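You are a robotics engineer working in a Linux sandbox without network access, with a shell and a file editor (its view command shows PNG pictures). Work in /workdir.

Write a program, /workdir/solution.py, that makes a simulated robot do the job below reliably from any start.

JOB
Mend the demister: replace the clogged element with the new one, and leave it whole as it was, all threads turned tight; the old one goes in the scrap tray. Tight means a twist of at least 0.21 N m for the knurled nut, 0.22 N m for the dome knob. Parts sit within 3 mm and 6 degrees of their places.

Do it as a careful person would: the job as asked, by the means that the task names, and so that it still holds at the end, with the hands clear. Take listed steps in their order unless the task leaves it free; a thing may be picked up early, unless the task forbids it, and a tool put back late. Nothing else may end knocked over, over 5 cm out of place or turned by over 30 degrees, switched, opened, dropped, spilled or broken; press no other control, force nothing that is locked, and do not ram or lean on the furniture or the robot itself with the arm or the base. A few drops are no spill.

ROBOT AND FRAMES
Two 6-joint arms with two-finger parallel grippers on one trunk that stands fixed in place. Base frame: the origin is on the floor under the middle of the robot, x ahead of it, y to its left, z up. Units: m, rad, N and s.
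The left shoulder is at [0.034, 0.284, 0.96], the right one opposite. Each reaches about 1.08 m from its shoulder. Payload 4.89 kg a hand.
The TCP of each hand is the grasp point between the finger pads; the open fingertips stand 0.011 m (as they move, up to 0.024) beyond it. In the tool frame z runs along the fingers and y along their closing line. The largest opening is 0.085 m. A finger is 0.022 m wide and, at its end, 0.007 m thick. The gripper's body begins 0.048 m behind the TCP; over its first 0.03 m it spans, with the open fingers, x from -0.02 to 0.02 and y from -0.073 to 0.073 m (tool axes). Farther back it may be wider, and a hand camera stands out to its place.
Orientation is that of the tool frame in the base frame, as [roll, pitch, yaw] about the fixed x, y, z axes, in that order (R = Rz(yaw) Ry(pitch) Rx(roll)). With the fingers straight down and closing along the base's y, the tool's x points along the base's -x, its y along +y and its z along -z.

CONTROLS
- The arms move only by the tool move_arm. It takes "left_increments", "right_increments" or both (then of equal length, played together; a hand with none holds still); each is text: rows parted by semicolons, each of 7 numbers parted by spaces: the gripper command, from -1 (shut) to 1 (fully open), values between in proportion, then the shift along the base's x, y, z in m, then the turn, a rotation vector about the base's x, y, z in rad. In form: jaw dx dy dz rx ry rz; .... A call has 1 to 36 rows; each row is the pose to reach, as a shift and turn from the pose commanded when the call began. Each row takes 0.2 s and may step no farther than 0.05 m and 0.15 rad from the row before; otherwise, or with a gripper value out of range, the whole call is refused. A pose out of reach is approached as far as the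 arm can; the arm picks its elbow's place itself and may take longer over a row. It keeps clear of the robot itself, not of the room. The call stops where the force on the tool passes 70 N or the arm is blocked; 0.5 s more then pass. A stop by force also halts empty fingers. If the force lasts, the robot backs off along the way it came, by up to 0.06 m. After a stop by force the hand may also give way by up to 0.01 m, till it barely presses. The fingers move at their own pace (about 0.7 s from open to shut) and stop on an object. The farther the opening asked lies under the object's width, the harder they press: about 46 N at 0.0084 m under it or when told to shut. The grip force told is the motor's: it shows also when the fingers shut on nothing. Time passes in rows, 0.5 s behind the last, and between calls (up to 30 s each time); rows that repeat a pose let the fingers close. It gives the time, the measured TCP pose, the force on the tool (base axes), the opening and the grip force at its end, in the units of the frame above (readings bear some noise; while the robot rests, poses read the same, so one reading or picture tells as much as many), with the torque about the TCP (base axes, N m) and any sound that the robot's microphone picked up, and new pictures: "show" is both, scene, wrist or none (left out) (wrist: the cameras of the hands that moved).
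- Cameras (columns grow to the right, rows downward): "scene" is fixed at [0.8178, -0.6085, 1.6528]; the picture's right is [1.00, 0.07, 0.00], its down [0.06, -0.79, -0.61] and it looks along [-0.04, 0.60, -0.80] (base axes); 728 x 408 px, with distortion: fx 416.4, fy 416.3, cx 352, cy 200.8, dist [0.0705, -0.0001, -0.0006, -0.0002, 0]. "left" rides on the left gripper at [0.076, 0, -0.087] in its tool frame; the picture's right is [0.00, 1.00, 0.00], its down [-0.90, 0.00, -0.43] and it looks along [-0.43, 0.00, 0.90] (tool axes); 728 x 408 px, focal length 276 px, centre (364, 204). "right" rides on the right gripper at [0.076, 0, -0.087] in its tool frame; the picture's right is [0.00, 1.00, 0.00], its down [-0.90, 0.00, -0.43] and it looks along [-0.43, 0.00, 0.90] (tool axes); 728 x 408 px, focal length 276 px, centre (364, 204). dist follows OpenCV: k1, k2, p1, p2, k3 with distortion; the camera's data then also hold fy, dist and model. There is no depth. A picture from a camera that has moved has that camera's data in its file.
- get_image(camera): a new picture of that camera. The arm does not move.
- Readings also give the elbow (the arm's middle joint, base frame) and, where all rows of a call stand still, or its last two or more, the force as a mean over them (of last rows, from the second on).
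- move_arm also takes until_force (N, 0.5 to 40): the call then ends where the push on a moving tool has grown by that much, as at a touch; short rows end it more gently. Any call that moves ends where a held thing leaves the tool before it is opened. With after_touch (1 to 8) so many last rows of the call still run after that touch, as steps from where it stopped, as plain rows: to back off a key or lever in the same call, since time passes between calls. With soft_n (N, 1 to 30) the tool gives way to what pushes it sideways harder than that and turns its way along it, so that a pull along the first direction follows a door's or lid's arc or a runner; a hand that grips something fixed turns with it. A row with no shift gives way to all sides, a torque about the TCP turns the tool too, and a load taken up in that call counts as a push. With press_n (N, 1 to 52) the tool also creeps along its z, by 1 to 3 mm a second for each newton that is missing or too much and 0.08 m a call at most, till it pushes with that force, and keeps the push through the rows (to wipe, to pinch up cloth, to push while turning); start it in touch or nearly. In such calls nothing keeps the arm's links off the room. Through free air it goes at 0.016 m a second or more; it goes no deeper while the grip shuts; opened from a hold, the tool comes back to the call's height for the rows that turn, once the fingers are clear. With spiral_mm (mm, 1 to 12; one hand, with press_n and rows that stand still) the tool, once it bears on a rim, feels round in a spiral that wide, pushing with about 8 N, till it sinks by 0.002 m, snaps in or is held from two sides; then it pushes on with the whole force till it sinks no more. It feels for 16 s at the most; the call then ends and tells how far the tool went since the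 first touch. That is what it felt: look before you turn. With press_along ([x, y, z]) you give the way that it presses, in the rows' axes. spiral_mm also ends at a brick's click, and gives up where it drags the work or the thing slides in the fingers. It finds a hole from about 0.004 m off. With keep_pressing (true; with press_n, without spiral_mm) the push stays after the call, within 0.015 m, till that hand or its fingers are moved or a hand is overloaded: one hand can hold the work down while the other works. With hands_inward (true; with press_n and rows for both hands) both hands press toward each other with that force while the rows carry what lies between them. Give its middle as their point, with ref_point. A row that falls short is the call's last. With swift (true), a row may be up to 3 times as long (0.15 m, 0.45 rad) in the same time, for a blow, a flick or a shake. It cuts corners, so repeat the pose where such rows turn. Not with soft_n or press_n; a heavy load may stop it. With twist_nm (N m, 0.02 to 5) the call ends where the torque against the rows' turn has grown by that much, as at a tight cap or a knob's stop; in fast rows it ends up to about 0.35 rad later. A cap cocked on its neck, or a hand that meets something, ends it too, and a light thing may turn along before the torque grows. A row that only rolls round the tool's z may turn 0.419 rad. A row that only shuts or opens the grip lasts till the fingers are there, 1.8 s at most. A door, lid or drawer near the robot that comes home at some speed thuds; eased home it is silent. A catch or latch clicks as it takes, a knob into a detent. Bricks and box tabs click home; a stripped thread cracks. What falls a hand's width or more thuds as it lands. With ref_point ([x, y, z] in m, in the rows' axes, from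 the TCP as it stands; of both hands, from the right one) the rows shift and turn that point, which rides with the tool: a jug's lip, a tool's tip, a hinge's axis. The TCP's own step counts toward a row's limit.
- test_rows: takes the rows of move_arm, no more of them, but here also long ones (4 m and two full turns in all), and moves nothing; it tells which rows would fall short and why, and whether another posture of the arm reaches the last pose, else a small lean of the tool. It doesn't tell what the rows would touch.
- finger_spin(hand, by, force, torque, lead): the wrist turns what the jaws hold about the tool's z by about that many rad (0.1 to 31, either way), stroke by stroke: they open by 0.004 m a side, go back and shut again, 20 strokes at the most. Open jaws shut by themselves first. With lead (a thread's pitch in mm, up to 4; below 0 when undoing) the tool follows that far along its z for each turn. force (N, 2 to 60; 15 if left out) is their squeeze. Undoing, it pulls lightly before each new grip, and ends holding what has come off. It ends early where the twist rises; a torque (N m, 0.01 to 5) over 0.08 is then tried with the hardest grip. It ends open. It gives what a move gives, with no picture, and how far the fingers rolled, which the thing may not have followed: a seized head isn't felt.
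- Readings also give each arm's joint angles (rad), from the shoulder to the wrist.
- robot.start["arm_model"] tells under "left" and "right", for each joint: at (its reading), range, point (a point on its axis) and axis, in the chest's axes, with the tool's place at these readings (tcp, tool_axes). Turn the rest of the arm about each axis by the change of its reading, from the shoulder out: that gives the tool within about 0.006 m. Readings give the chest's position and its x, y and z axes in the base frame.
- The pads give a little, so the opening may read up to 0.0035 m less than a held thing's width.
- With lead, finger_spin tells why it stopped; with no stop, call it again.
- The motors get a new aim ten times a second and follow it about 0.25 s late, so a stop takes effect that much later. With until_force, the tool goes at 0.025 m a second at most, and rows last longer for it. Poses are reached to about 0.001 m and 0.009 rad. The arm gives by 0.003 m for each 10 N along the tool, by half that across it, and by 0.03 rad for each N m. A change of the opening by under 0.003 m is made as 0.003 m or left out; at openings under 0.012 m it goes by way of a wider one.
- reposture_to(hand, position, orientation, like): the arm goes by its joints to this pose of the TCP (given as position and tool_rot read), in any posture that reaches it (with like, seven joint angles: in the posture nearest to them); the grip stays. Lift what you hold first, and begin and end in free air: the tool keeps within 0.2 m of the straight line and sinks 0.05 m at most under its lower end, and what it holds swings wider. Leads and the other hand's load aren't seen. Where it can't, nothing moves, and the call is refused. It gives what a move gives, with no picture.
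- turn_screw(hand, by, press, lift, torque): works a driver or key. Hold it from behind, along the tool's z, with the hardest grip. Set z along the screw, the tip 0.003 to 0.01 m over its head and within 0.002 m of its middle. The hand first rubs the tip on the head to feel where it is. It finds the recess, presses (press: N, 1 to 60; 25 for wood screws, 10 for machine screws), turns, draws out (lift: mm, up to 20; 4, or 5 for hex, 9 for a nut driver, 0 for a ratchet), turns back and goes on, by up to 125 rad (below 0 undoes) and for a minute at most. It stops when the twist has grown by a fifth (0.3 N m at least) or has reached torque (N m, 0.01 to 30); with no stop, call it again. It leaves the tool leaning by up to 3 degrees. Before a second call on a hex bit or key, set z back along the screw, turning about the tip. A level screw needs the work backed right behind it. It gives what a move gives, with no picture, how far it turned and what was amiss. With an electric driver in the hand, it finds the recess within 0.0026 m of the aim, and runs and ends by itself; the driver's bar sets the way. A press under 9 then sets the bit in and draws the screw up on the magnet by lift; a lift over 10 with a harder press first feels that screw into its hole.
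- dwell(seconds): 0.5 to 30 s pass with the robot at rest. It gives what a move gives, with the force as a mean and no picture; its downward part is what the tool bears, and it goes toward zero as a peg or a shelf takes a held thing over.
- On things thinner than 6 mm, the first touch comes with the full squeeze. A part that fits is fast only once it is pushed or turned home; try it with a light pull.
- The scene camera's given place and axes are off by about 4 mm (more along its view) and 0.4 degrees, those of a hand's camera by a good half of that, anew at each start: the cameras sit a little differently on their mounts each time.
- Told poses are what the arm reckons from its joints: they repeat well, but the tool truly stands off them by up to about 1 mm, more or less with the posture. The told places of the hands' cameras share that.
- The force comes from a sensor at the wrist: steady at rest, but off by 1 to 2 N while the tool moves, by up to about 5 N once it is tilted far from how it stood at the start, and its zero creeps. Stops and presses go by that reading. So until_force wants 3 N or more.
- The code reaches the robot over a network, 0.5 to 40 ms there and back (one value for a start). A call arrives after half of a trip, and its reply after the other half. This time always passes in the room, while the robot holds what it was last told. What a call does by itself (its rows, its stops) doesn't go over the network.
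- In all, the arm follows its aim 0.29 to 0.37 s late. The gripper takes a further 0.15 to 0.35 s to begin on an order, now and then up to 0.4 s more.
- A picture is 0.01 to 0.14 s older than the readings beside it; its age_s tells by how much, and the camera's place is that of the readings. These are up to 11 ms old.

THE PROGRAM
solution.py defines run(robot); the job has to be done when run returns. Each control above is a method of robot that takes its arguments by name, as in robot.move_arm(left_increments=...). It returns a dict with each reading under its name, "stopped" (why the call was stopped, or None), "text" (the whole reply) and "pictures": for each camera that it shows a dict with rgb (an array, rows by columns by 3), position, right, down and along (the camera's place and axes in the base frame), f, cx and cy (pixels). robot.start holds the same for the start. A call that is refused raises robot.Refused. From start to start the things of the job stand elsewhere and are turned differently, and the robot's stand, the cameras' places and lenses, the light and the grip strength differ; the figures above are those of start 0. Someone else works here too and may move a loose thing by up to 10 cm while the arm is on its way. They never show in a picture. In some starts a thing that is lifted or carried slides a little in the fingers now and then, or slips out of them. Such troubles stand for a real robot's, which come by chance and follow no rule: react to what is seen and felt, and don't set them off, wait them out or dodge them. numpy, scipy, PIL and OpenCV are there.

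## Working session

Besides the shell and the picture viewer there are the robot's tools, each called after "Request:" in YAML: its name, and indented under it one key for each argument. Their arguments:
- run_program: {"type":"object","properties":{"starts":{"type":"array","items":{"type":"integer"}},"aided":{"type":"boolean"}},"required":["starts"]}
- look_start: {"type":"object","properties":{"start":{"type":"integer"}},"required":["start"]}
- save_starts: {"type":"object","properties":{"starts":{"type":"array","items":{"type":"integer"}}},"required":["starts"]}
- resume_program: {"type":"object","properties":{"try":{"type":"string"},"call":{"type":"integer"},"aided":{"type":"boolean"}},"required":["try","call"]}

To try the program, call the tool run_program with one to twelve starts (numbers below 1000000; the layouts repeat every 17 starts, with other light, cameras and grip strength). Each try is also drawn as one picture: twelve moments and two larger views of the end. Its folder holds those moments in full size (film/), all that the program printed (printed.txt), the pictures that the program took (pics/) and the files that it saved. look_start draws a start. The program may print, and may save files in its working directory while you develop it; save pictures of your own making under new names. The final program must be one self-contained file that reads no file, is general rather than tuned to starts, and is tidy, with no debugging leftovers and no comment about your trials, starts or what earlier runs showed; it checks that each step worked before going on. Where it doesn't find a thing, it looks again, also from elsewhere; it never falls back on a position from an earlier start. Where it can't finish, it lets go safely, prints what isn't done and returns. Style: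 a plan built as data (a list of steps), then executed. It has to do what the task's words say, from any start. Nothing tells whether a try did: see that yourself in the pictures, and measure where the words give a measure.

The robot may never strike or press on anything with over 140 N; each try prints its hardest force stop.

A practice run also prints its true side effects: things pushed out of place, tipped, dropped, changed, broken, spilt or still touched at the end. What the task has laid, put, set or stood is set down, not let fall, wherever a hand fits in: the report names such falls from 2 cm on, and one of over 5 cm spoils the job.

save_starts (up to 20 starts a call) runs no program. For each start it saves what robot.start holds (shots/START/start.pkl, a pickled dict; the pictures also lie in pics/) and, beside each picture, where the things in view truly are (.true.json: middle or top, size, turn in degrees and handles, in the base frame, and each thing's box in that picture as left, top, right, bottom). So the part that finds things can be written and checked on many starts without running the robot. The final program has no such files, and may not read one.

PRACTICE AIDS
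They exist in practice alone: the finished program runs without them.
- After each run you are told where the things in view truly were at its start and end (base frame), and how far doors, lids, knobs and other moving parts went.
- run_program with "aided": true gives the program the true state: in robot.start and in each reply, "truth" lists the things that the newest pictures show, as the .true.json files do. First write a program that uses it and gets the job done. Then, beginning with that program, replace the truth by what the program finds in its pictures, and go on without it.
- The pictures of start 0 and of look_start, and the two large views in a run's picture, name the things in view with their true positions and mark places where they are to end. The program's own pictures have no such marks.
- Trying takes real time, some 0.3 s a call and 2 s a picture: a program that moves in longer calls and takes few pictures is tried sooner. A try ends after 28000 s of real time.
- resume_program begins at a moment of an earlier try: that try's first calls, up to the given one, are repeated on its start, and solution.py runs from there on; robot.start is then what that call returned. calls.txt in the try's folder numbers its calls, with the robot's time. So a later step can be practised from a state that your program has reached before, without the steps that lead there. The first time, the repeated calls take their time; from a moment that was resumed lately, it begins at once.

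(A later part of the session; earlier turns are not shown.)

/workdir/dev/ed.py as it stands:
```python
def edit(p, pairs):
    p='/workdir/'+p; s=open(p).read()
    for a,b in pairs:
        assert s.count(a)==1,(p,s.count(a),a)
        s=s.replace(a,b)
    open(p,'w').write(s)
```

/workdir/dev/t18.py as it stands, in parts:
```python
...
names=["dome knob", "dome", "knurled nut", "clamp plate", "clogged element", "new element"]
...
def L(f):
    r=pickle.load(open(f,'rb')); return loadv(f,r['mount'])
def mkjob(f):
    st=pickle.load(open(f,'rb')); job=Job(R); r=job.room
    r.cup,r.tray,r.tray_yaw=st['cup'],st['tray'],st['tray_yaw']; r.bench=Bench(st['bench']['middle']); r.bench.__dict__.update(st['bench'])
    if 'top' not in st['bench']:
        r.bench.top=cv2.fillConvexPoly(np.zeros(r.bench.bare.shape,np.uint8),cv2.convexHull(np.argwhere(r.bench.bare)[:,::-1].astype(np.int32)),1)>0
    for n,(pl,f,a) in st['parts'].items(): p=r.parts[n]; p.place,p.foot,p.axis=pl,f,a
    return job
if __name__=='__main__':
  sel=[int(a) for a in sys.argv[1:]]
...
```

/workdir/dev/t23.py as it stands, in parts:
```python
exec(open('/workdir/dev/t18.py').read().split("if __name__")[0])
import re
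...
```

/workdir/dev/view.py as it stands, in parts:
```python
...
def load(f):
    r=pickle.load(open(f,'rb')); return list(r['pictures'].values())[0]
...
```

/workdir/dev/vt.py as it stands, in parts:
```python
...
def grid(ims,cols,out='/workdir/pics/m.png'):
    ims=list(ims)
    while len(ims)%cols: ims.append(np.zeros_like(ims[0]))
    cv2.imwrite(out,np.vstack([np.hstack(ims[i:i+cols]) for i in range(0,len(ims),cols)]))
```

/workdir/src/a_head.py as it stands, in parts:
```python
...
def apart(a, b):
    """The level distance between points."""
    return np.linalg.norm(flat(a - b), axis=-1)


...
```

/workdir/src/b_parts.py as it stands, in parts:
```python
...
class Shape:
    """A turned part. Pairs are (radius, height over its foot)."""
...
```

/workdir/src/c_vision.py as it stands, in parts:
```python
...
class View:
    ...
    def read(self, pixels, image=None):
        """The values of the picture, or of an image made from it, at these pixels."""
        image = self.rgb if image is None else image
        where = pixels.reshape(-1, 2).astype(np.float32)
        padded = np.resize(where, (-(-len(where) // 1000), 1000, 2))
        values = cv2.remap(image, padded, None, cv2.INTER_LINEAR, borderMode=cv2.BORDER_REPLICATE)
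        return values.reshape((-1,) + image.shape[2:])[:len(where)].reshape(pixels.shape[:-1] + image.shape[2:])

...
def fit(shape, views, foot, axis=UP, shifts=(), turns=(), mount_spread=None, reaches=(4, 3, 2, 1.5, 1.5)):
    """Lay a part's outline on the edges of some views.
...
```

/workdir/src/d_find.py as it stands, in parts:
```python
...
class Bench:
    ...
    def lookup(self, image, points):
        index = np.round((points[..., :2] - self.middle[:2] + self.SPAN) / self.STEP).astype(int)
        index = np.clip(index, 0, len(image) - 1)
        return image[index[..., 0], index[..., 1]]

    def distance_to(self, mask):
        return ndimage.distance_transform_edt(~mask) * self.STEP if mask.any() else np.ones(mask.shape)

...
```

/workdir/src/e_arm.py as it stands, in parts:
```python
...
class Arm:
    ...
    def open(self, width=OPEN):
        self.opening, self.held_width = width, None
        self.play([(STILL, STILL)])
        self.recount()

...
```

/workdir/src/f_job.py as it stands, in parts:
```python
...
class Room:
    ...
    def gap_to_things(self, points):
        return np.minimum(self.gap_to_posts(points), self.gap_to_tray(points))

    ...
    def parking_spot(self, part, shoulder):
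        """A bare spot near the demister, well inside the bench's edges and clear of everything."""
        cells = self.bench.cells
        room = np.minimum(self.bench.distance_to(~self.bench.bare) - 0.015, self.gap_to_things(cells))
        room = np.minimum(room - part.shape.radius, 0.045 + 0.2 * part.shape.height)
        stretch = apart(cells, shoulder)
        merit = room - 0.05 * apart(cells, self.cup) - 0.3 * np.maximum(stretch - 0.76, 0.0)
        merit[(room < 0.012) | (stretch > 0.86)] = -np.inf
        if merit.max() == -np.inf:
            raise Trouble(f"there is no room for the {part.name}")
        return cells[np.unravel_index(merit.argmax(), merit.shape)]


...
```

View /workdir/runs/018_start113/film.png

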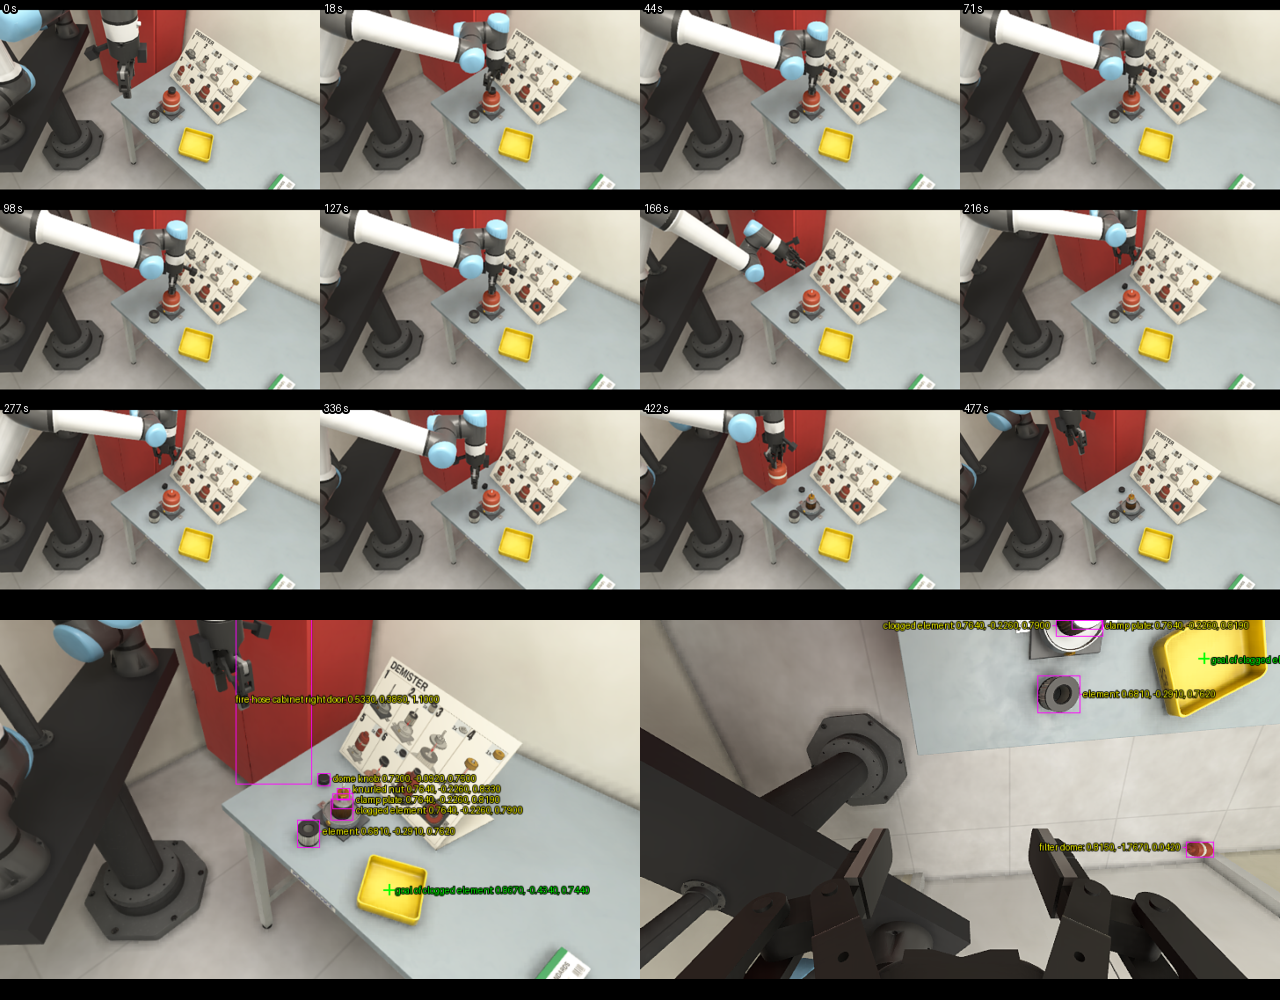

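```bash
cd /workdir && cat dev/drops.py; python - <<'E'
import pickle,numpy as np
np.set_printoptions(precision=3,suppress=True)
for c in pickle.load(open('dev/cases.pkl','rb')):
    t=c['truth']; print(c['dir'][5:],c['name'],c['at'],t['centre'],t['tilt'],'%.2f'%np.hypot(*(np.array(t['centre'])-c['at'])[:2]))
E
```

```text
# ======================= drop experiment
def _drop(job, part):
    rng = np.random.default_rng(int(abs(job.cup[0] * 1e7 + job.cup[1] * 1e8)) + len(part.name) + job.robot.n)
    arm = job.arm
    spot = job.parking_spot(part)
    here = arm.pose
    pose = job.roomiest([job.holding(part, spot, yaw) for yaw in YAWS], part).at_least(arm.aim_point[2])
    pose = replace(pose, yaw=here.yaw + np.clip(wrapped(pose.yaw - here.yaw), -0.8, 0.8)) if arm.reaches(replace(pose, yaw=here.yaw)) else pose
    if part.name == 'new element':
        pose = replace(here, point=at_height(job.cup, here.point[2]))
    elif rng.random() < 0.5:
        arm.move(pose); here, pose = pose, here
    way = arm.way(here, pose, 0.02)[:30]
    k = rng.integers(0, max(1, len(way) - 2))
    rows = [np.r_[-1 if i < k else 2 * (part.width + 0.012) / 0.085 - 1, p.point - arm.aim_point, rotvec_of(p.axes @ arm.aim_axes.T)] for i, p in enumerate(way[:k + 5])]
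    arm.reading = job.robot.move_arm(right_increments='; '.join(' '.join('%.5f' % v for v in r) for r in rows))
    arm.aim_point, arm.aim_axes = arm.point, arm.axes
    arm.held_width = None
    arm.open(part.opening)
    _say('!!!! LET FALL', part.name, 'row', k, 'of', len(way), 'at', arm.point)
    part.place = 'lost'
    found = None
    name = {'dome': 'filter dome', 'new element': 'element'}.get(part.name, part.name)
    def note(out):
        nonlocal found
        for t in out['truth']:
            if t['name'] == name and 'centre' in t: found = t
    def drop_view(camera='right'):
        note(job.robot.get_image(camera=camera))
    drop_view()
    at = arm.point
    for roll in (0.0, 1.4):
        job.travel(job.vantage(at, roll)); drop_view()
    drop_view('scene')
    _say('!!!! LANDED', part.name, found, 'cup', job.cup, 'off', found and apart(np.array(found['centre']), job.cup))
    if found and found['centre'][2] > 0.7:
        c = at_height(np.array(found['centre']), job.cup[2] + CLOSED.height + 0.042)
        if apart(c, job.cup) < 0.002: 
            part.place = 'demister'; part.foot = job.cup + (part.seat + THREAD_TURNS * part.pitch) * UP
            job.take(part); return _drop(job, part)
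        if arm.reaches(arm.upright(c, 0.0)) and job.bench.lookup(job.bench.tall_gap, c) > 0.04:
            for roll in (2.1, 0.0, -2.1):
                job.travel(arm.upright(c, roll)); drop_view()
        if found['tilt'] < 3 and abs(found['foot_top_z'][0] - 0.74) < 0.002:
            part.place, part.foot, part.axis = 'bench', at_height(c, 0.74), UP
        else:
            part.place, part.foot, part.axis = 'bench', at_height(c, 0.74), UP
            if apart(c, job.cup) < 0.06: raise Trouble('in the way')
PLAN = PLAN[:4] + [_stepped(4 + i, (n, Job.transfer, n, _drop)) for i, n in enumerate(["dome knob", "dome", "knurled nut", "clamp plate", "clogged element", "new element"])]
016_start68 dome [ 0.763 -0.085  1.006] [0.576, -0.077, 0.79] 137 0.19
016_start68 knurled nut [ 0.736 -0.057  0.927] [0.68, 0.003, 0.747] 0 0.08
016_start68 new element [ 0.764 -0.086  0.936] [0.926, -0.071, 0.762] 180 0.16
016_start69 dome [ 0.729 -0.193  1.006] [0.686, -0.086, 0.784] 97 0.12
016_start69 knurled nut [ 0.728 -0.191  0.927] [0.696, -0.168, 0.789] 91 0.04
016_start70 dome knob [0.668 0.021 0.927] [0.687, -0.001, 0.75] 0 0.03
016_start70 dome [ 0.761 -0.086  1.005] [0.494, -0.047, 0.781] 90 0.27
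016_start70 knurled nut [ 0.763 -0.085  0.927] [0.573, -0.004, 0.747] 180 0.21
016_start70 clamp plate [ 0.763 -0.086  0.928] [0.549, -0.096, 0.747] 0 0.21
016_start70 clogged element [ 0.789 -0.172  0.935] [0.845, -0.186, 0.762] 0 0.06
016_start70 new element [ 0.763 -0.084  0.936] [0.772, -0.216, 0.766] 90 0.13
016_start71 dome knob [ 0.764 -0.085  0.929] [0.697, -0.03, 0.753] 168 0.09
016_start71 knurled nut [ 0.745 -0.087  0.928] [0.674, -0.105, 0.747] 180 0.07
016_start71 clamp plate [ 0.675 -0.068  0.93 ] [0.675, -0.006, 0.747] 180 0.06
016_start71 clogged element [ 0.597 -0.04   0.938] [0.679, -0.054, 0.762] 0 0.08
016_start71 new element [ 0.764 -0.085  0.938] [0.798, -0.198, 0.766] 90 0.12
016_start72 knurled nut [ 0.763 -0.155  0.928] [0.495, -0.067, 0.747] 0 0.28
016_start72 clamp plate [ 0.67  -0.095  0.93 ] [0.58, -0.04, 0.747] 180 0.11
016_start72 clogged element [ 0.694 -0.015  0.938] [0.695, -0.029, 0.762] 0 0.01
016_start72 new element [ 0.733 -0.174  0.937] [0.706, -0.213, 0.762] 0 0.05
016_start73 dome knob [ 0.638 -0.021  0.927] [0.633, 0.01, 0.751] 180 0.03
016_start73 clamp plate [ 0.774 -0.138  0.929] [0.793, -0.226, 0.747] 0 0.09
016_start73 clogged element [ 0.592 -0.065  0.936] [0.634, -0.078, 0.762] 0 0.04
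016_start73 new element [ 0.764 -0.084  0.937] [0.69, -0.138, 0.762] 0 0.09
016_start74 dome knob [ 0.663 -0.06   0.928] [0.652, -0.038, 0.75] 0 0.02
016_start74 dome [ 0.746 -0.175  1.006] [0.77, -0.251, 0.79] 0 0.08
016_start74 clamp plate [ 0.73  -0.119  0.929] [0.626, -0.117, 0.747] 0 0.10
016_start74 clogged element [0.674 0.055 0.936] [0.688, 0.012, 0.762] 0 0.05
016_start74 new element [ 0.728 -0.121  0.937] [0.642, -0.231, 0.762] 180 0.14
016_start76 dome knob [ 0.659 -0.036  0.928] [0.686, -0.038, 0.75] 0 0.03
016_start76 knurled nut [ 0.798 -0.05   0.927] [0.782, -0.16, 0.747] 180 0.11
016_start76 clogged element [ 0.737 -0.004  0.938] [0.692, 0.044, 0.762] 0 0.07
016_start76 new element [ 0.784 -0.062  0.936] [0.74, -0.111, 0.762] 0 0.07
016_start77 dome knob [ 0.693 -0.077  0.927] [0.684, -0.103, 0.75] 0 0.03
016_start77 clamp plate [ 0.724 -0.064  0.929] [0.721, 0.007, 0.747] 180 0.07
016_start77 clogged element [ 0.676 -0.133  0.937] [0.583, -0.111, 0.762] 0 0.10
016_start77 new element [ 0.764 -0.156  0.937] [0.817, -0.271, 0.762] 180 0.13
016_start78 knurled nut [ 0.795 -0.076  0.928] [0.703, -0.056, 0.747] 0 0.09
016_start78 clamp plate [ 0.779 -0.034  0.929] [0.714, 0.025, 0.747] 0 0.09
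016_start78 clogged element [ 0.631 -0.03   0.937] [0.681, 0.005, 0.766] 90 0.06
016_start78 new element [ 0.832 -0.178  0.937] [0.84, -0.253, 0.762] 0 0.08
016_start83 dome knob [ 0.654 -0.071  0.928] [0.699, 0.114, 0.751] 180 0.19
016_start83 dome [ 0.713 -0.093  1.006] [0.727, -0.191, 0.824] 3 0.10
016_start84 dome [ 0.798 -0.05   1.005] [0.786, -0.036, 0.84] 31 0.02
```

```bash
cd /workdir && grep -H -B3 -A2 "DROPPED" runs/01[02345]_start*/log.txt runs/017_start*/log.txt 2>/dev/null | grep -v "fit foot" | sed 's/stopped in row/STOP/; s/(right hand).*//; s/runs.//; s/.log.txt//' | cut -c1-220
```

```text
015_start55-#224 t426 rt919 move<travel<lower_on_stud<mount_part  p[0.6128, -0.0855, 0.9288] q6 -0.92 F[0.4, -0.3, 0.7] Tz 0.00 w 0.0000 g35 heard: thud / STOP 9 
015_start55:!!!! DROPPED ('it slipped out of the fingers',) move<travel<lower_on_stud<mount_part
015_start55-#225 PIC scene _dropped<move<travel<lower_on_stud | knurled nut [0.595, -0.076, 0.747] tilt 0 yaw -106.0
015_start55-#226 PIC right _dropped<move<travel<lower_on_stud | 
--
015_start56-#72 t153 rt336 open<shut<grasp<take  p[0.7625, -0.0858, 0.8724] q6 -2.87 F[0.6, 0.0, 0.0] Tz 0.01 w 0.0384 g46 
015_start56-#73 t156 rt341 feel<take<transfer {'until_force': 15.0} p[0.7627, -0.0858, 0.9181] q6 -2.87 F[0.4, -0.4, -0.8] Tz -0.01 w 0.0064 g2 STOP 8 
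015_start56:!!!! DROPPED ('it slipped out of the fingers',) feel<take<transfer
015_start56-#74 PIC scene _dropped<feel<take<transfer | filter dome [0.763, -0.085, 0.818] tilt 0 yaw -45.0
015_start56-#75 PIC right _dropped<feel<take<transfer | 
--
015_start56-#166 t327 rt677 open<shut<grasp<take  p[0.762, -0.0862, 0.8036] q6 2.88 F[1.7, -2.0, 2.9] Tz 0.21 w 0.0508 g45 
015_start56-#167 t330 rt686 feel<take<transfer {'until_force': 15.0} p[0.762, -0.0862, 0.8741] q6 2.88 F[2.0, -1.9, 1.7] Tz 0.22 w 0.0348 g2 STOP 13 
015_start56:!!!! DROPPED ('it slipped out of the fingers',) feel<take<transfer
015_start56-#168 PIC scene _dropped<feel<take<transfer | clogged element [0.764, -0.084, 0.79] tilt 0 yaw -46.0
015_start56-#169 PIC right _dropped<feel<take<transfer | 
--
017_start103-#263 t531 rt1147 open<shut<grasp<take  p[0.6925, -0.0205, 0.8467] q6 1.96 F[-0.9, 0.2, 1.6] Tz 0.02 w 0.0400 g41 
017_start103-#264 t532 rt1150 move<take<transfer  p[0.6923, -0.0204, 0.9615] q6 1.96 F[-0.7, 0.1, -0.4] Tz 0.00 w 0.0297 g0 STOP 6 
017_start103:!!!! DROPPED ('it slipped out of the fingers',) move<take<transfer
017_start103-#265 PIC scene _dropped<move<take<transfer | filter dome [0.712, -0.011, 0.79] tilt 0 yaw -30.0
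017_start103-#266 PIC right _dropped<move<take<transfer | 
--
017_start89-#124 t252 rt610 open<shut<grasp<regrip  p[0.7636, -0.1555, 0.8606] q6 2.90 F[0.1, -0.4, 0.9] Tz -0.02 w 0.0287 g38 
017_start89-#125 t256 rt621 roll<stroke<unscrew<take  p[0.7635, -0.1556, 0.8639] q6 -2.90 F[-0.6, -0.5, -1.1] Tz -0.02 w 0.0287 g38 
017_start89-#126 t258 rt628 feel<take<transfer {'until_force': 15.0} p[0.7635, -0.1557, 0.9131] q6 -2.90 F[-0.6, -0.7, 0.2] Tz -0.01 w 0.0000 g30 STOP 9 
017_start89:!!!! DROPPED ('it slipped out of the fingers',) feel<take<transfer
017_start89-#127 PIC scene _dropped<feel<take<transfer | clamp plate [0.764, -0.156, 0.819] tilt 0 yaw -44.0; knurled nut [0.764, -0.156, 0.841] tilt 0 yaw -155.0; clogged element [0.764, -0.156, 0.79] tilt 0 yaw -44.0
017_start89-#128 PIC right _dropped<feel<take<transfer | 
```

```bash
cd /workdir && cat > dev/t24.py <<'E'
exec(open('/workdir/dev/t18.py').read().split("if __name__")[0])
ims=[];seen=set()
for d in sorted(glob.glob('runs/01[5789]_start*')+glob.glob('runs/02*_start*'),reverse=True):
    lay=int(d.split('start')[1])%17
    if lay in seen or not os.path.exists(d+'/state05.pkl'): continue
    try: job=mkjob(d+'/state05.pkl')
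    except Exception as e: continue
    r=job.room
    if r.tray is None or r.parts['new element'].place!='bench': continue
    seen.add(lay); b=r.bench
    im=np.zeros(b.bare.shape+(3,),np.uint8); im[b.top]=(90,90,90); im[b.bare]=(200,200,200); im[r.gap_to_things(b.cells)<0]=(0,160,200)
    k=2; im=cv2.resize(im,None,fx=k,fy=k,interpolation=cv2.INTER_NEAREST)
    px=lambda p:tuple(int(v) for v in ((p[:2]-b.middle[:2]+b.SPAN)/b.STEP*k)[::-1])
    edge=b.distance_to(~np.pad(b.top,1))[1:-1,1:-1]; out=[]
    for n,col in zip(names[:4],[(0,0,0),(0,0,255),(0,255,255),(255,0,0)]):
        p=r.parts[n]; p.place='hand'; s=r.parking_spot(p,job.arm.shoulder); p.place,p.foot='bench',s
        cv2.circle(im,px(s),int(p.shape.radius/b.STEP*k),col,-1); out.append('%.2f/%.2f/%.2f'%(b.lookup(edge,s),apart(s,r.cup),apart(s,job.arm.shoulder)))
    print(lay,d[5:],'cup edge %.2f'%b.lookup(edge,r.cup),*out)
    im=np.ascontiguousarray(im[::-1,::-1]); cv2.putText(im,str(lay),(5,20),0,0.7,(0,255,0),2); ims.append((lay,im))
grid([im for _,im in sorted(ims,key=lambda t:t[0])],5)
E
python dev/t24.py
```

```text
15 018_start117 cup edge 0.19 0.12/0.14/0.64 0.12/0.18/0.76 0.08/0.14/0.57 0.09/0.20/0.55
11 018_start113 cup edge 0.19 0.12/0.14/0.66 0.10/0.18/0.75 0.08/0.14/0.68 0.09/0.16/0.59
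10 018_start112 cup edge 0.19 0.11/0.14/0.73 0.10/0.16/0.81 0.07/0.13/0.76 0.07/0.13/0.71
7 018_start109 cup edge 0.19 0.12/0.14/0.74 0.09/0.15/0.76 0.09/0.16/0.66 0.09/0.18/0.82
4 018_start106 cup edge 0.19 0.12/0.14/0.69 0.10/0.18/0.78 0.10/0.15/0.62 0.07/0.13/0.67
2 018_start104 cup edge 0.19 0.12/0.14/0.73 0.12/0.23/0.81 0.08/0.14/0.65 0.09/0.20/0.64
0 018_start102 cup edge 0.19 0.12/0.14/0.73 0.12/0.18/0.85 0.08/0.14/0.65 0.09/0.20/0.64
13 017_start98 cup edge 0.19 0.12/0.14/0.70 0.10/0.16/0.74 0.09/0.14/0.65 0.09/0.18/0.78
5 017_start107 cup edge 0.19 0.11/0.14/0.75 0.11/0.17/0.68 0.08/0.22/0.76 0.12/0.15/0.79
3 017_start105 cup edge 0.19 0.12/0.14/0.72 0.08/0.15/0.65 0.08/0.13/0.70 0.09/0.18/0.80
1 017_start103 cup edge 0.19 0.12/0.14/0.62 0.11/0.17/0.75 0.08/0.14/0.57 0.16/0.14/0.74
16 017_start101 cup edge 0.19 0.11/0.14/0.72 0.10/0.16/0.81 0.07/0.13/0.70 0.07/0.13/0.74
14 015_start65 cup edge 0.19 0.12/0.14/0.72 0.12/0.22/0.81 0.09/0.14/0.66 0.08/0.21/0.64
12 015_start63 cup edge 0.19 0.12/0.14/0.74 0.11/0.16/0.79 0.09/0.17/0.66 0.07/0.13/0.71
9 015_start60 cup edge 0.19 0.11/0.14/0.63 0.11/0.16/0.76 0.08/0.14/0.69 0.08/0.19/0.65
8 015_start59 cup edge 0.19 0.13/0.14/0.74 0.09/0.15/0.78 0.08/0.22/0.68 0.07/0.16/0.68
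6 015_start57 cup edge 0.19 0.12/0.14/0.70 0.11/0.17/0.73 0.08/0.14/0.60 0.10/0.19/0.60
```

View /workdir/pics/m.png

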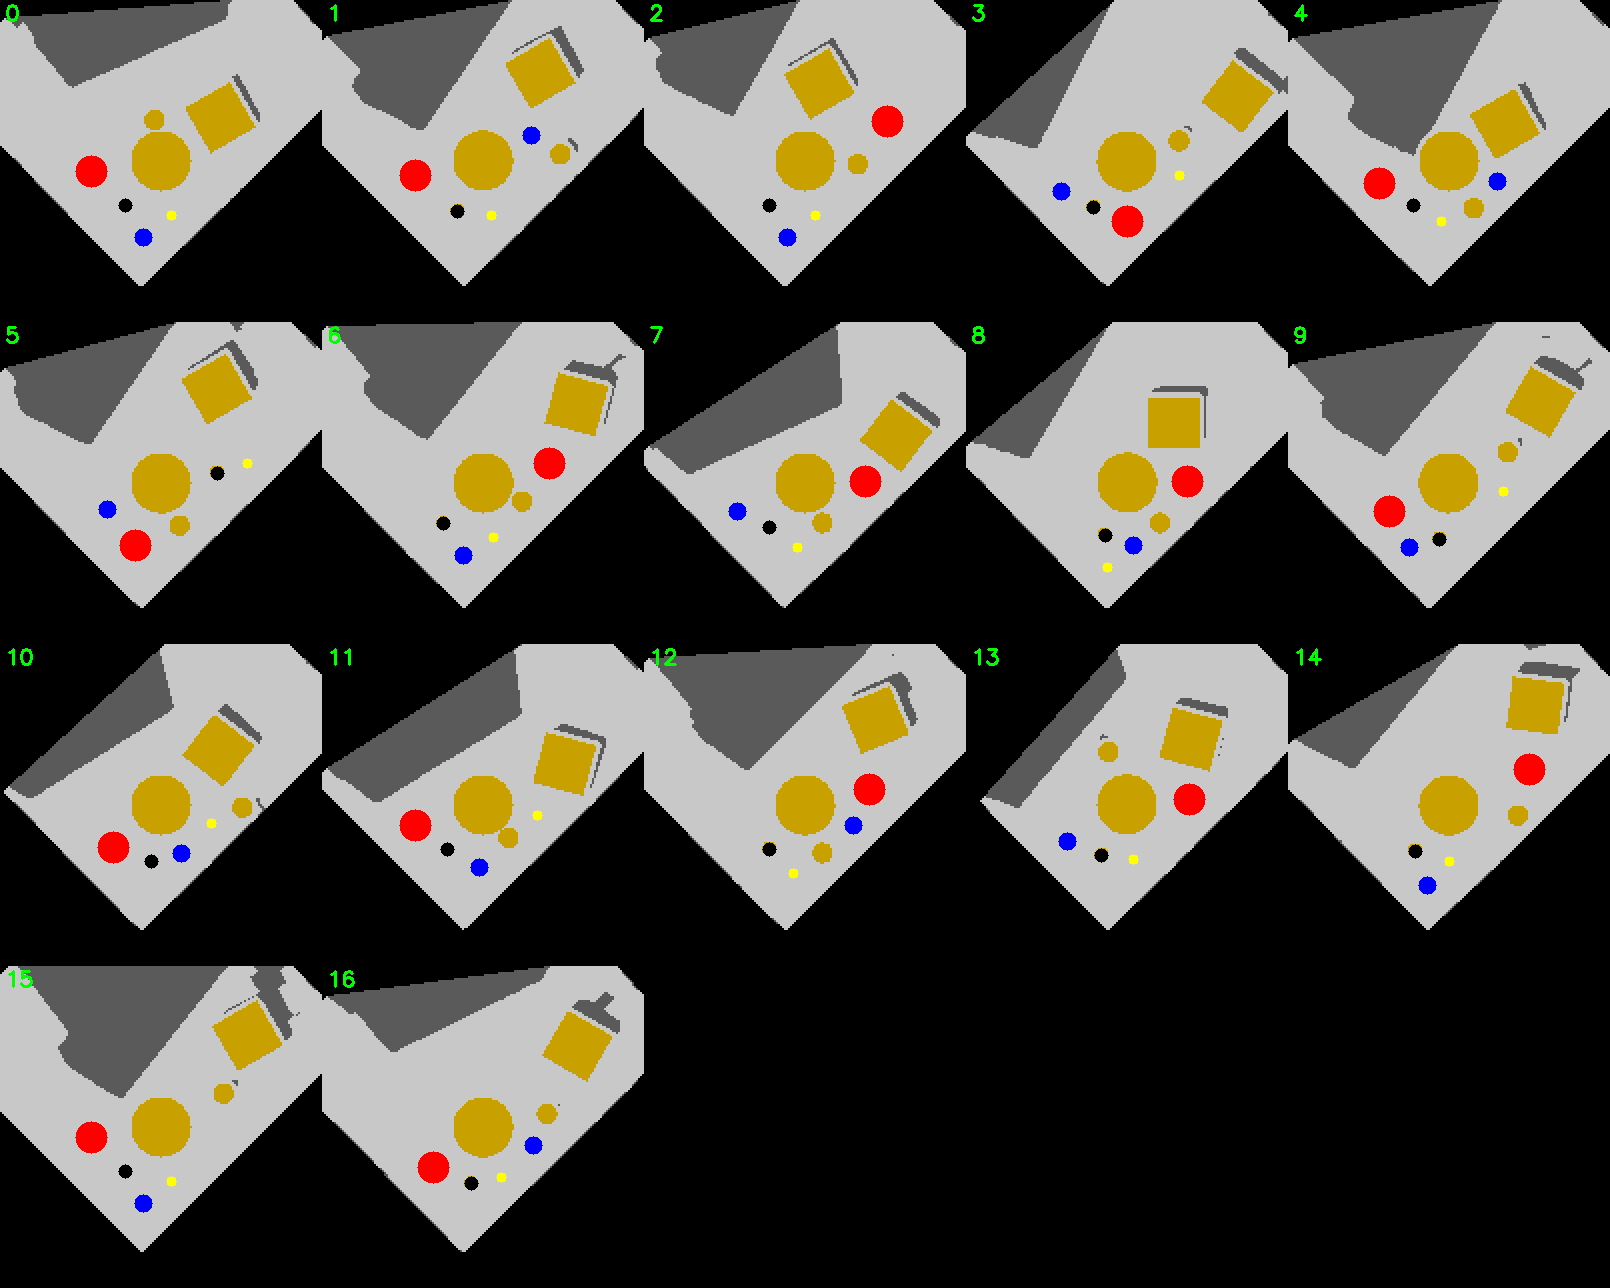

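```bash
cd /workdir && python - <<'E'
import sys; sys.path.insert(0,'dev')
from ed import edit
edit('src/f_job.py',[("""        stretch = apart(cells, shoulder)
        merit = room - 0.05 * apart(cells, self.cup) - 0.3 * np.maximum(stretch - 0.76, 0.0)
        merit[(room < 0.012) | (stretch > 0.86)] = -np.inf
""","""        inland, stretch = np.minimum(self.bench.distance_to(~self.bench.top), 0.18), apart(cells, shoulder)
        merit = room + 0.4 * inland - 0.05 * apart(cells, self.cup) - 0.3 * np.maximum(stretch - 0.78, 0.0)
        merit[(room < 0.012) | (stretch > 0.85)] = -np.inf
""")])
E
python dev/t24.py
```

```text
15 018_start117 cup edge 0.19 0.23/0.14/0.81 0.12/0.18/0.76 0.13/0.14/0.60 0.18/0.11/0.75
11 018_start113 cup edge 0.19 0.15/0.14/0.77 0.11/0.17/0.60 0.22/0.14/0.83 0.20/0.12/0.80
10 018_start112 cup edge 0.19 0.13/0.14/0.75 0.11/0.16/0.84 0.16/0.10/0.78 0.08/0.13/0.71
7 018_start109 cup edge 0.19 0.13/0.14/0.70 0.11/0.16/0.79 0.12/0.14/0.78 0.18/0.12/0.84
4 018_start106 cup edge 0.19 0.13/0.14/0.65 0.11/0.16/0.75 0.15/0.11/0.70 0.08/0.22/0.59
2 018_start104 cup edge 0.19 0.17/0.14/0.82 0.11/0.17/0.66 0.13/0.14/0.77 0.16/0.14/0.85
0 018_start102 cup edge 0.19 0.13/0.14/0.69 0.12/0.18/0.85 0.13/0.13/0.75 0.08/0.13/0.65
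13 017_start98 cup edge 0.19 0.13/0.14/0.68 0.10/0.16/0.78 0.13/0.14/0.77 0.18/0.12/0.82
5 017_start107 cup edge 0.19 0.16/0.14/0.81 0.11/0.17/0.68 0.13/0.14/0.78 0.12/0.23/0.82
3 017_start105 cup edge 0.19 0.13/0.14/0.69 0.11/0.16/0.78 0.21/0.13/0.85 0.18/0.13/0.85
1 017_start103 cup edge 0.19 0.16/0.14/0.76 0.11/0.17/0.58 0.18/0.13/0.76 0.24/0.15/0.84
16 017_start101 cup edge 0.19 0.13/0.14/0.74 0.11/0.16/0.83 0.16/0.10/0.77 0.17/0.12/0.85
14 015_start65 cup edge 0.19 0.18/0.14/0.83 0.11/0.17/0.67 0.13/0.14/0.78 0.10/0.21/0.79
12 015_start63 cup edge 0.19 0.13/0.14/0.70 0.11/0.16/0.79 0.13/0.14/0.78 0.17/0.13/0.84
9 015_start60 cup edge 0.19 0.14/0.14/0.78 0.11/0.17/0.62 0.23/0.14/0.85 0.14/0.12/0.72
8 015_start59 cup edge 0.19 0.13/0.14/0.74 0.10/0.15/0.78 0.13/0.14/0.82 0.08/0.22/0.68
6 015_start57 cup edge 0.19 0.18/0.14/0.78 0.13/0.18/0.82 0.13/0.14/0.64 0.26/0.15/0.85
```

View /workdir/pics/m.png

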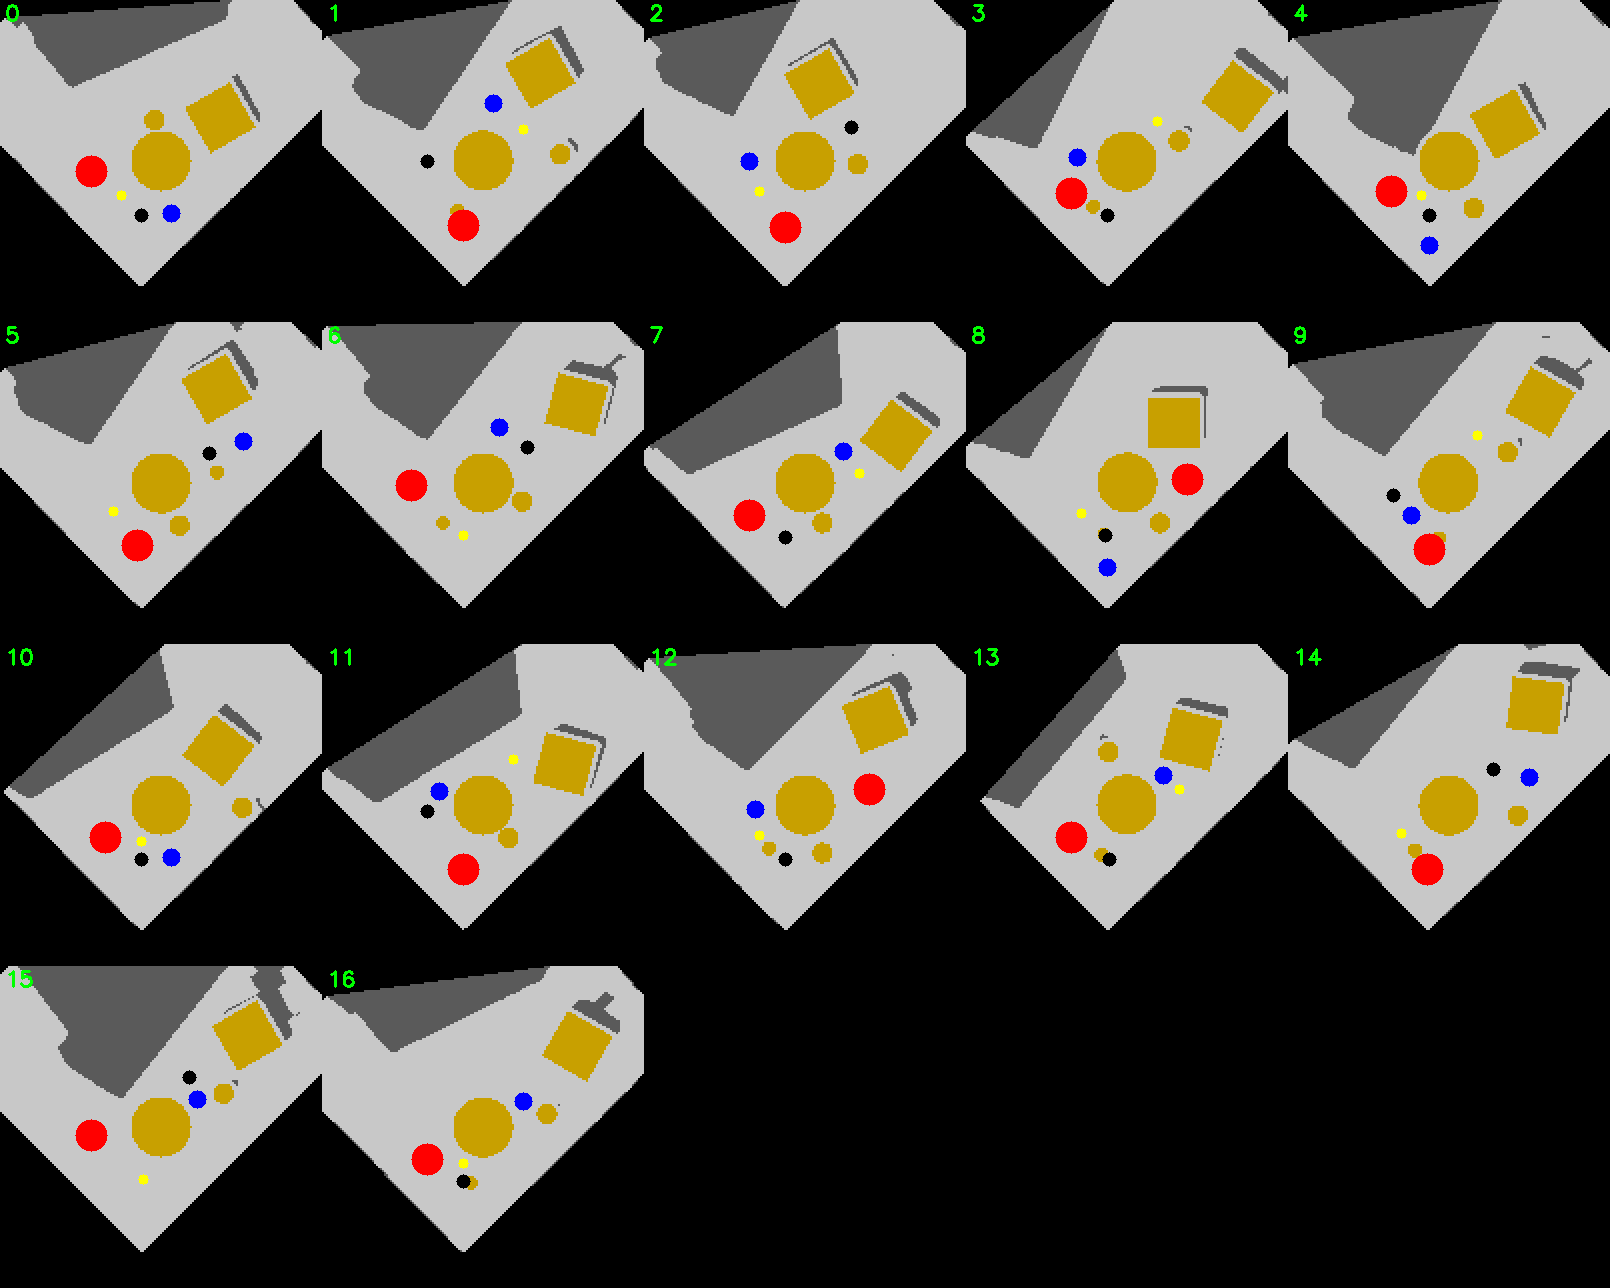

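```bash
cd /workdir && sed -i 's/room + 0.4 \* inland/room + 0.16 * inland/' src/f_job.py && python dev/t24.py && cat > dev/t25.py <<'E'
exec(open('/workdir/dev/t18.py').read().split("if __name__")[0])
sets=[s for s in pickle.load(open('dev/insp.pkl','rb')) if 'knob' in s[1] and s[3][2]>0.6]
pick=[];seen=set()
for s in sets:
    k=(s[0],round(s[3][1][2]))
    if k not in seen: seen.add(k); pick.append(s)
V=[[L(d+'/v%03d.pkl'%i) for i in p] for d,_,p,b in pick]
def sh(lo,hi,top,r=0.0178,rt=0.0151,neck=0.010):
    return Shape("dark",((neck,0.0),(neck,lo),(r,lo),(r,hi),(rt-1e-4,top)),((r,lo),(r,hi),(rt,top)),below=((neck,0.0),(0.0033,0.0)),tilts=(90,180))
for args in [(0.005,0.016,0.0203),(0.0058,0.016,0.0203),(0.0058,0.0165,0.0203),(0.0058,0.017,0.0203),(0.0058,0.0165,0.0198),(0.0058,0.0165,0.0203,0.0175),(0.0062,0.0165,0.0203,0.0175),(0.0058,0.0165,0.0203,0.0175,0.0147),(0.0058,0.0165,0.0203,0.0175,0.0155)]:
    S=sh(*args)
    print(args,[round(fit(S,v,b[0],b[1],shifts=np.diag([0.003,0.003,0.001]),turns=np.diag([0.03,0.03,0.2]),reaches=(3,2,1.5,1.5)).support,2) for v,(_,_,_,b) in zip(V,pick)],flush=True)
print([round(s[3][1][2]) for s in pick])
E
python dev/t25.py
```

```text
15 018_start117 cup edge 0.19 0.16/0.15/0.77 0.11/0.17/0.58 0.22/0.14/0.80 0.10/0.17/0.69
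11 018_start113 cup edge 0.19 0.14/0.14/0.76 0.11/0.17/0.60 0.22/0.14/0.83 0.08/0.14/0.69
10 018_start112 cup edge 0.19 0.13/0.14/0.75 0.11/0.16/0.84 0.08/0.13/0.71 0.08/0.13/0.76
7 018_start109 cup edge 0.19 0.13/0.14/0.70 0.11/0.16/0.79 0.12/0.14/0.78 0.07/0.13/0.71
4 018_start106 cup edge 0.19 0.13/0.14/0.65 0.11/0.16/0.75 0.08/0.22/0.59 0.07/0.13/0.67
2 018_start104 cup edge 0.19 0.13/0.14/0.69 0.12/0.23/0.81 0.13/0.14/0.77 0.18/0.14/0.82
0 018_start102 cup edge 0.19 0.13/0.14/0.69 0.11/0.16/0.78 0.08/0.13/0.65 0.08/0.13/0.69
13 017_start98 cup edge 0.19 0.13/0.14/0.68 0.10/0.16/0.78 0.12/0.14/0.76 0.08/0.14/0.65
5 017_start107 cup edge 0.19 0.13/0.14/0.78 0.11/0.17/0.68 0.13/0.14/0.78 0.09/0.24/0.79
3 017_start105 cup edge 0.19 0.13/0.14/0.69 0.11/0.16/0.78 0.08/0.13/0.70 0.07/0.14/0.65
1 017_start103 cup edge 0.19 0.15/0.15/0.76 0.11/0.17/0.58 0.16/0.14/0.74 0.09/0.17/0.68
16 017_start101 cup edge 0.19 0.13/0.14/0.74 0.11/0.16/0.83 0.07/0.14/0.69 0.07/0.13/0.74
14 015_start65 cup edge 0.19 0.13/0.14/0.69 0.16/0.17/0.82 0.13/0.14/0.78 0.08/0.14/0.65
12 015_start63 cup edge 0.19 0.13/0.14/0.70 0.11/0.16/0.79 0.12/0.14/0.78 0.07/0.22/0.63
9 015_start60 cup edge 0.19 0.14/0.14/0.78 0.11/0.17/0.62 0.08/0.14/0.70 0.23/0.14/0.85
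8 015_start59 cup edge 0.19 0.13/0.14/0.74 0.10/0.15/0.78 0.08/0.22/0.68 0.12/0.15/0.83
6 015_start57 cup edge 0.19 0.18/0.14/0.78 0.13/0.18/0.82 0.13/0.14/0.64 0.10/0.20/0.74
(0.005, 0.016, 0.0203) [0.65, 0.74, 0.77, 0.77, 0.81, 0.78, 0.85, 0.74, 0.78, 0.75, 0.79, 0.79]
(0.0058, 0.016, 0.0203) [0.79, 0.84, 0.78, 0.86, 0.81, 0.82, 0.85, 0.81, 0.79, 0.81, 0.79, 0.79]
(0.0058, 0.0165, 0.0203) [0.72, 0.83, 0.78, 0.83, 0.81, 0.84, 0.85, 0.8, 0.78, 0.81, 0.79, 0.78]
(0.0058, 0.017, 0.0203) [0.72, 0.8, 0.76, 0.8, 0.8, 0.83, 0.86, 0.81, 0.79, 0.79, 0.79, 0.77]
(0.0058, 0.0165, 0.0198) [0.7, 0.81, 0.77, 0.8, 0.8, 0.79, 0.86, 0.77, 0.8, 0.77, 0.79, 0.78]
(0.0058, 0.0165, 0.0203, 0.0175) [0.73, 0.84, 0.77, 0.83, 0.78, 0.83, 0.79, 0.8, 0.77, 0.78, 0.79, 0.78]
(0.0062, 0.0165, 0.0203, 0.0175) [0.75, 0.84, 0.77, 0.85, 0.77, 0.81, 0.77, 0.81, 0.77, 0.77, 0.79, 0.78]
(0.0058, 0.0165, 0.0203, 0.0175, 0.0147) [0.75, 0.84, 0.8, 0.82, 0.79, 0.84, 0.84, 0.81, 0.84, 0.8, 0.82, 0.81]
(0.0058, 0.0165, 0.0203, 0.0175, 0.0155) [0.73, 0.84, 0.8, 0.82, 0.79, 0.84, 0.81, 0.8, 0.82, 0.78, 0.82, 0.81]
[0, 0, 1, 0, 1, 0, 1, 0, 1, 0, 1, 1]
```

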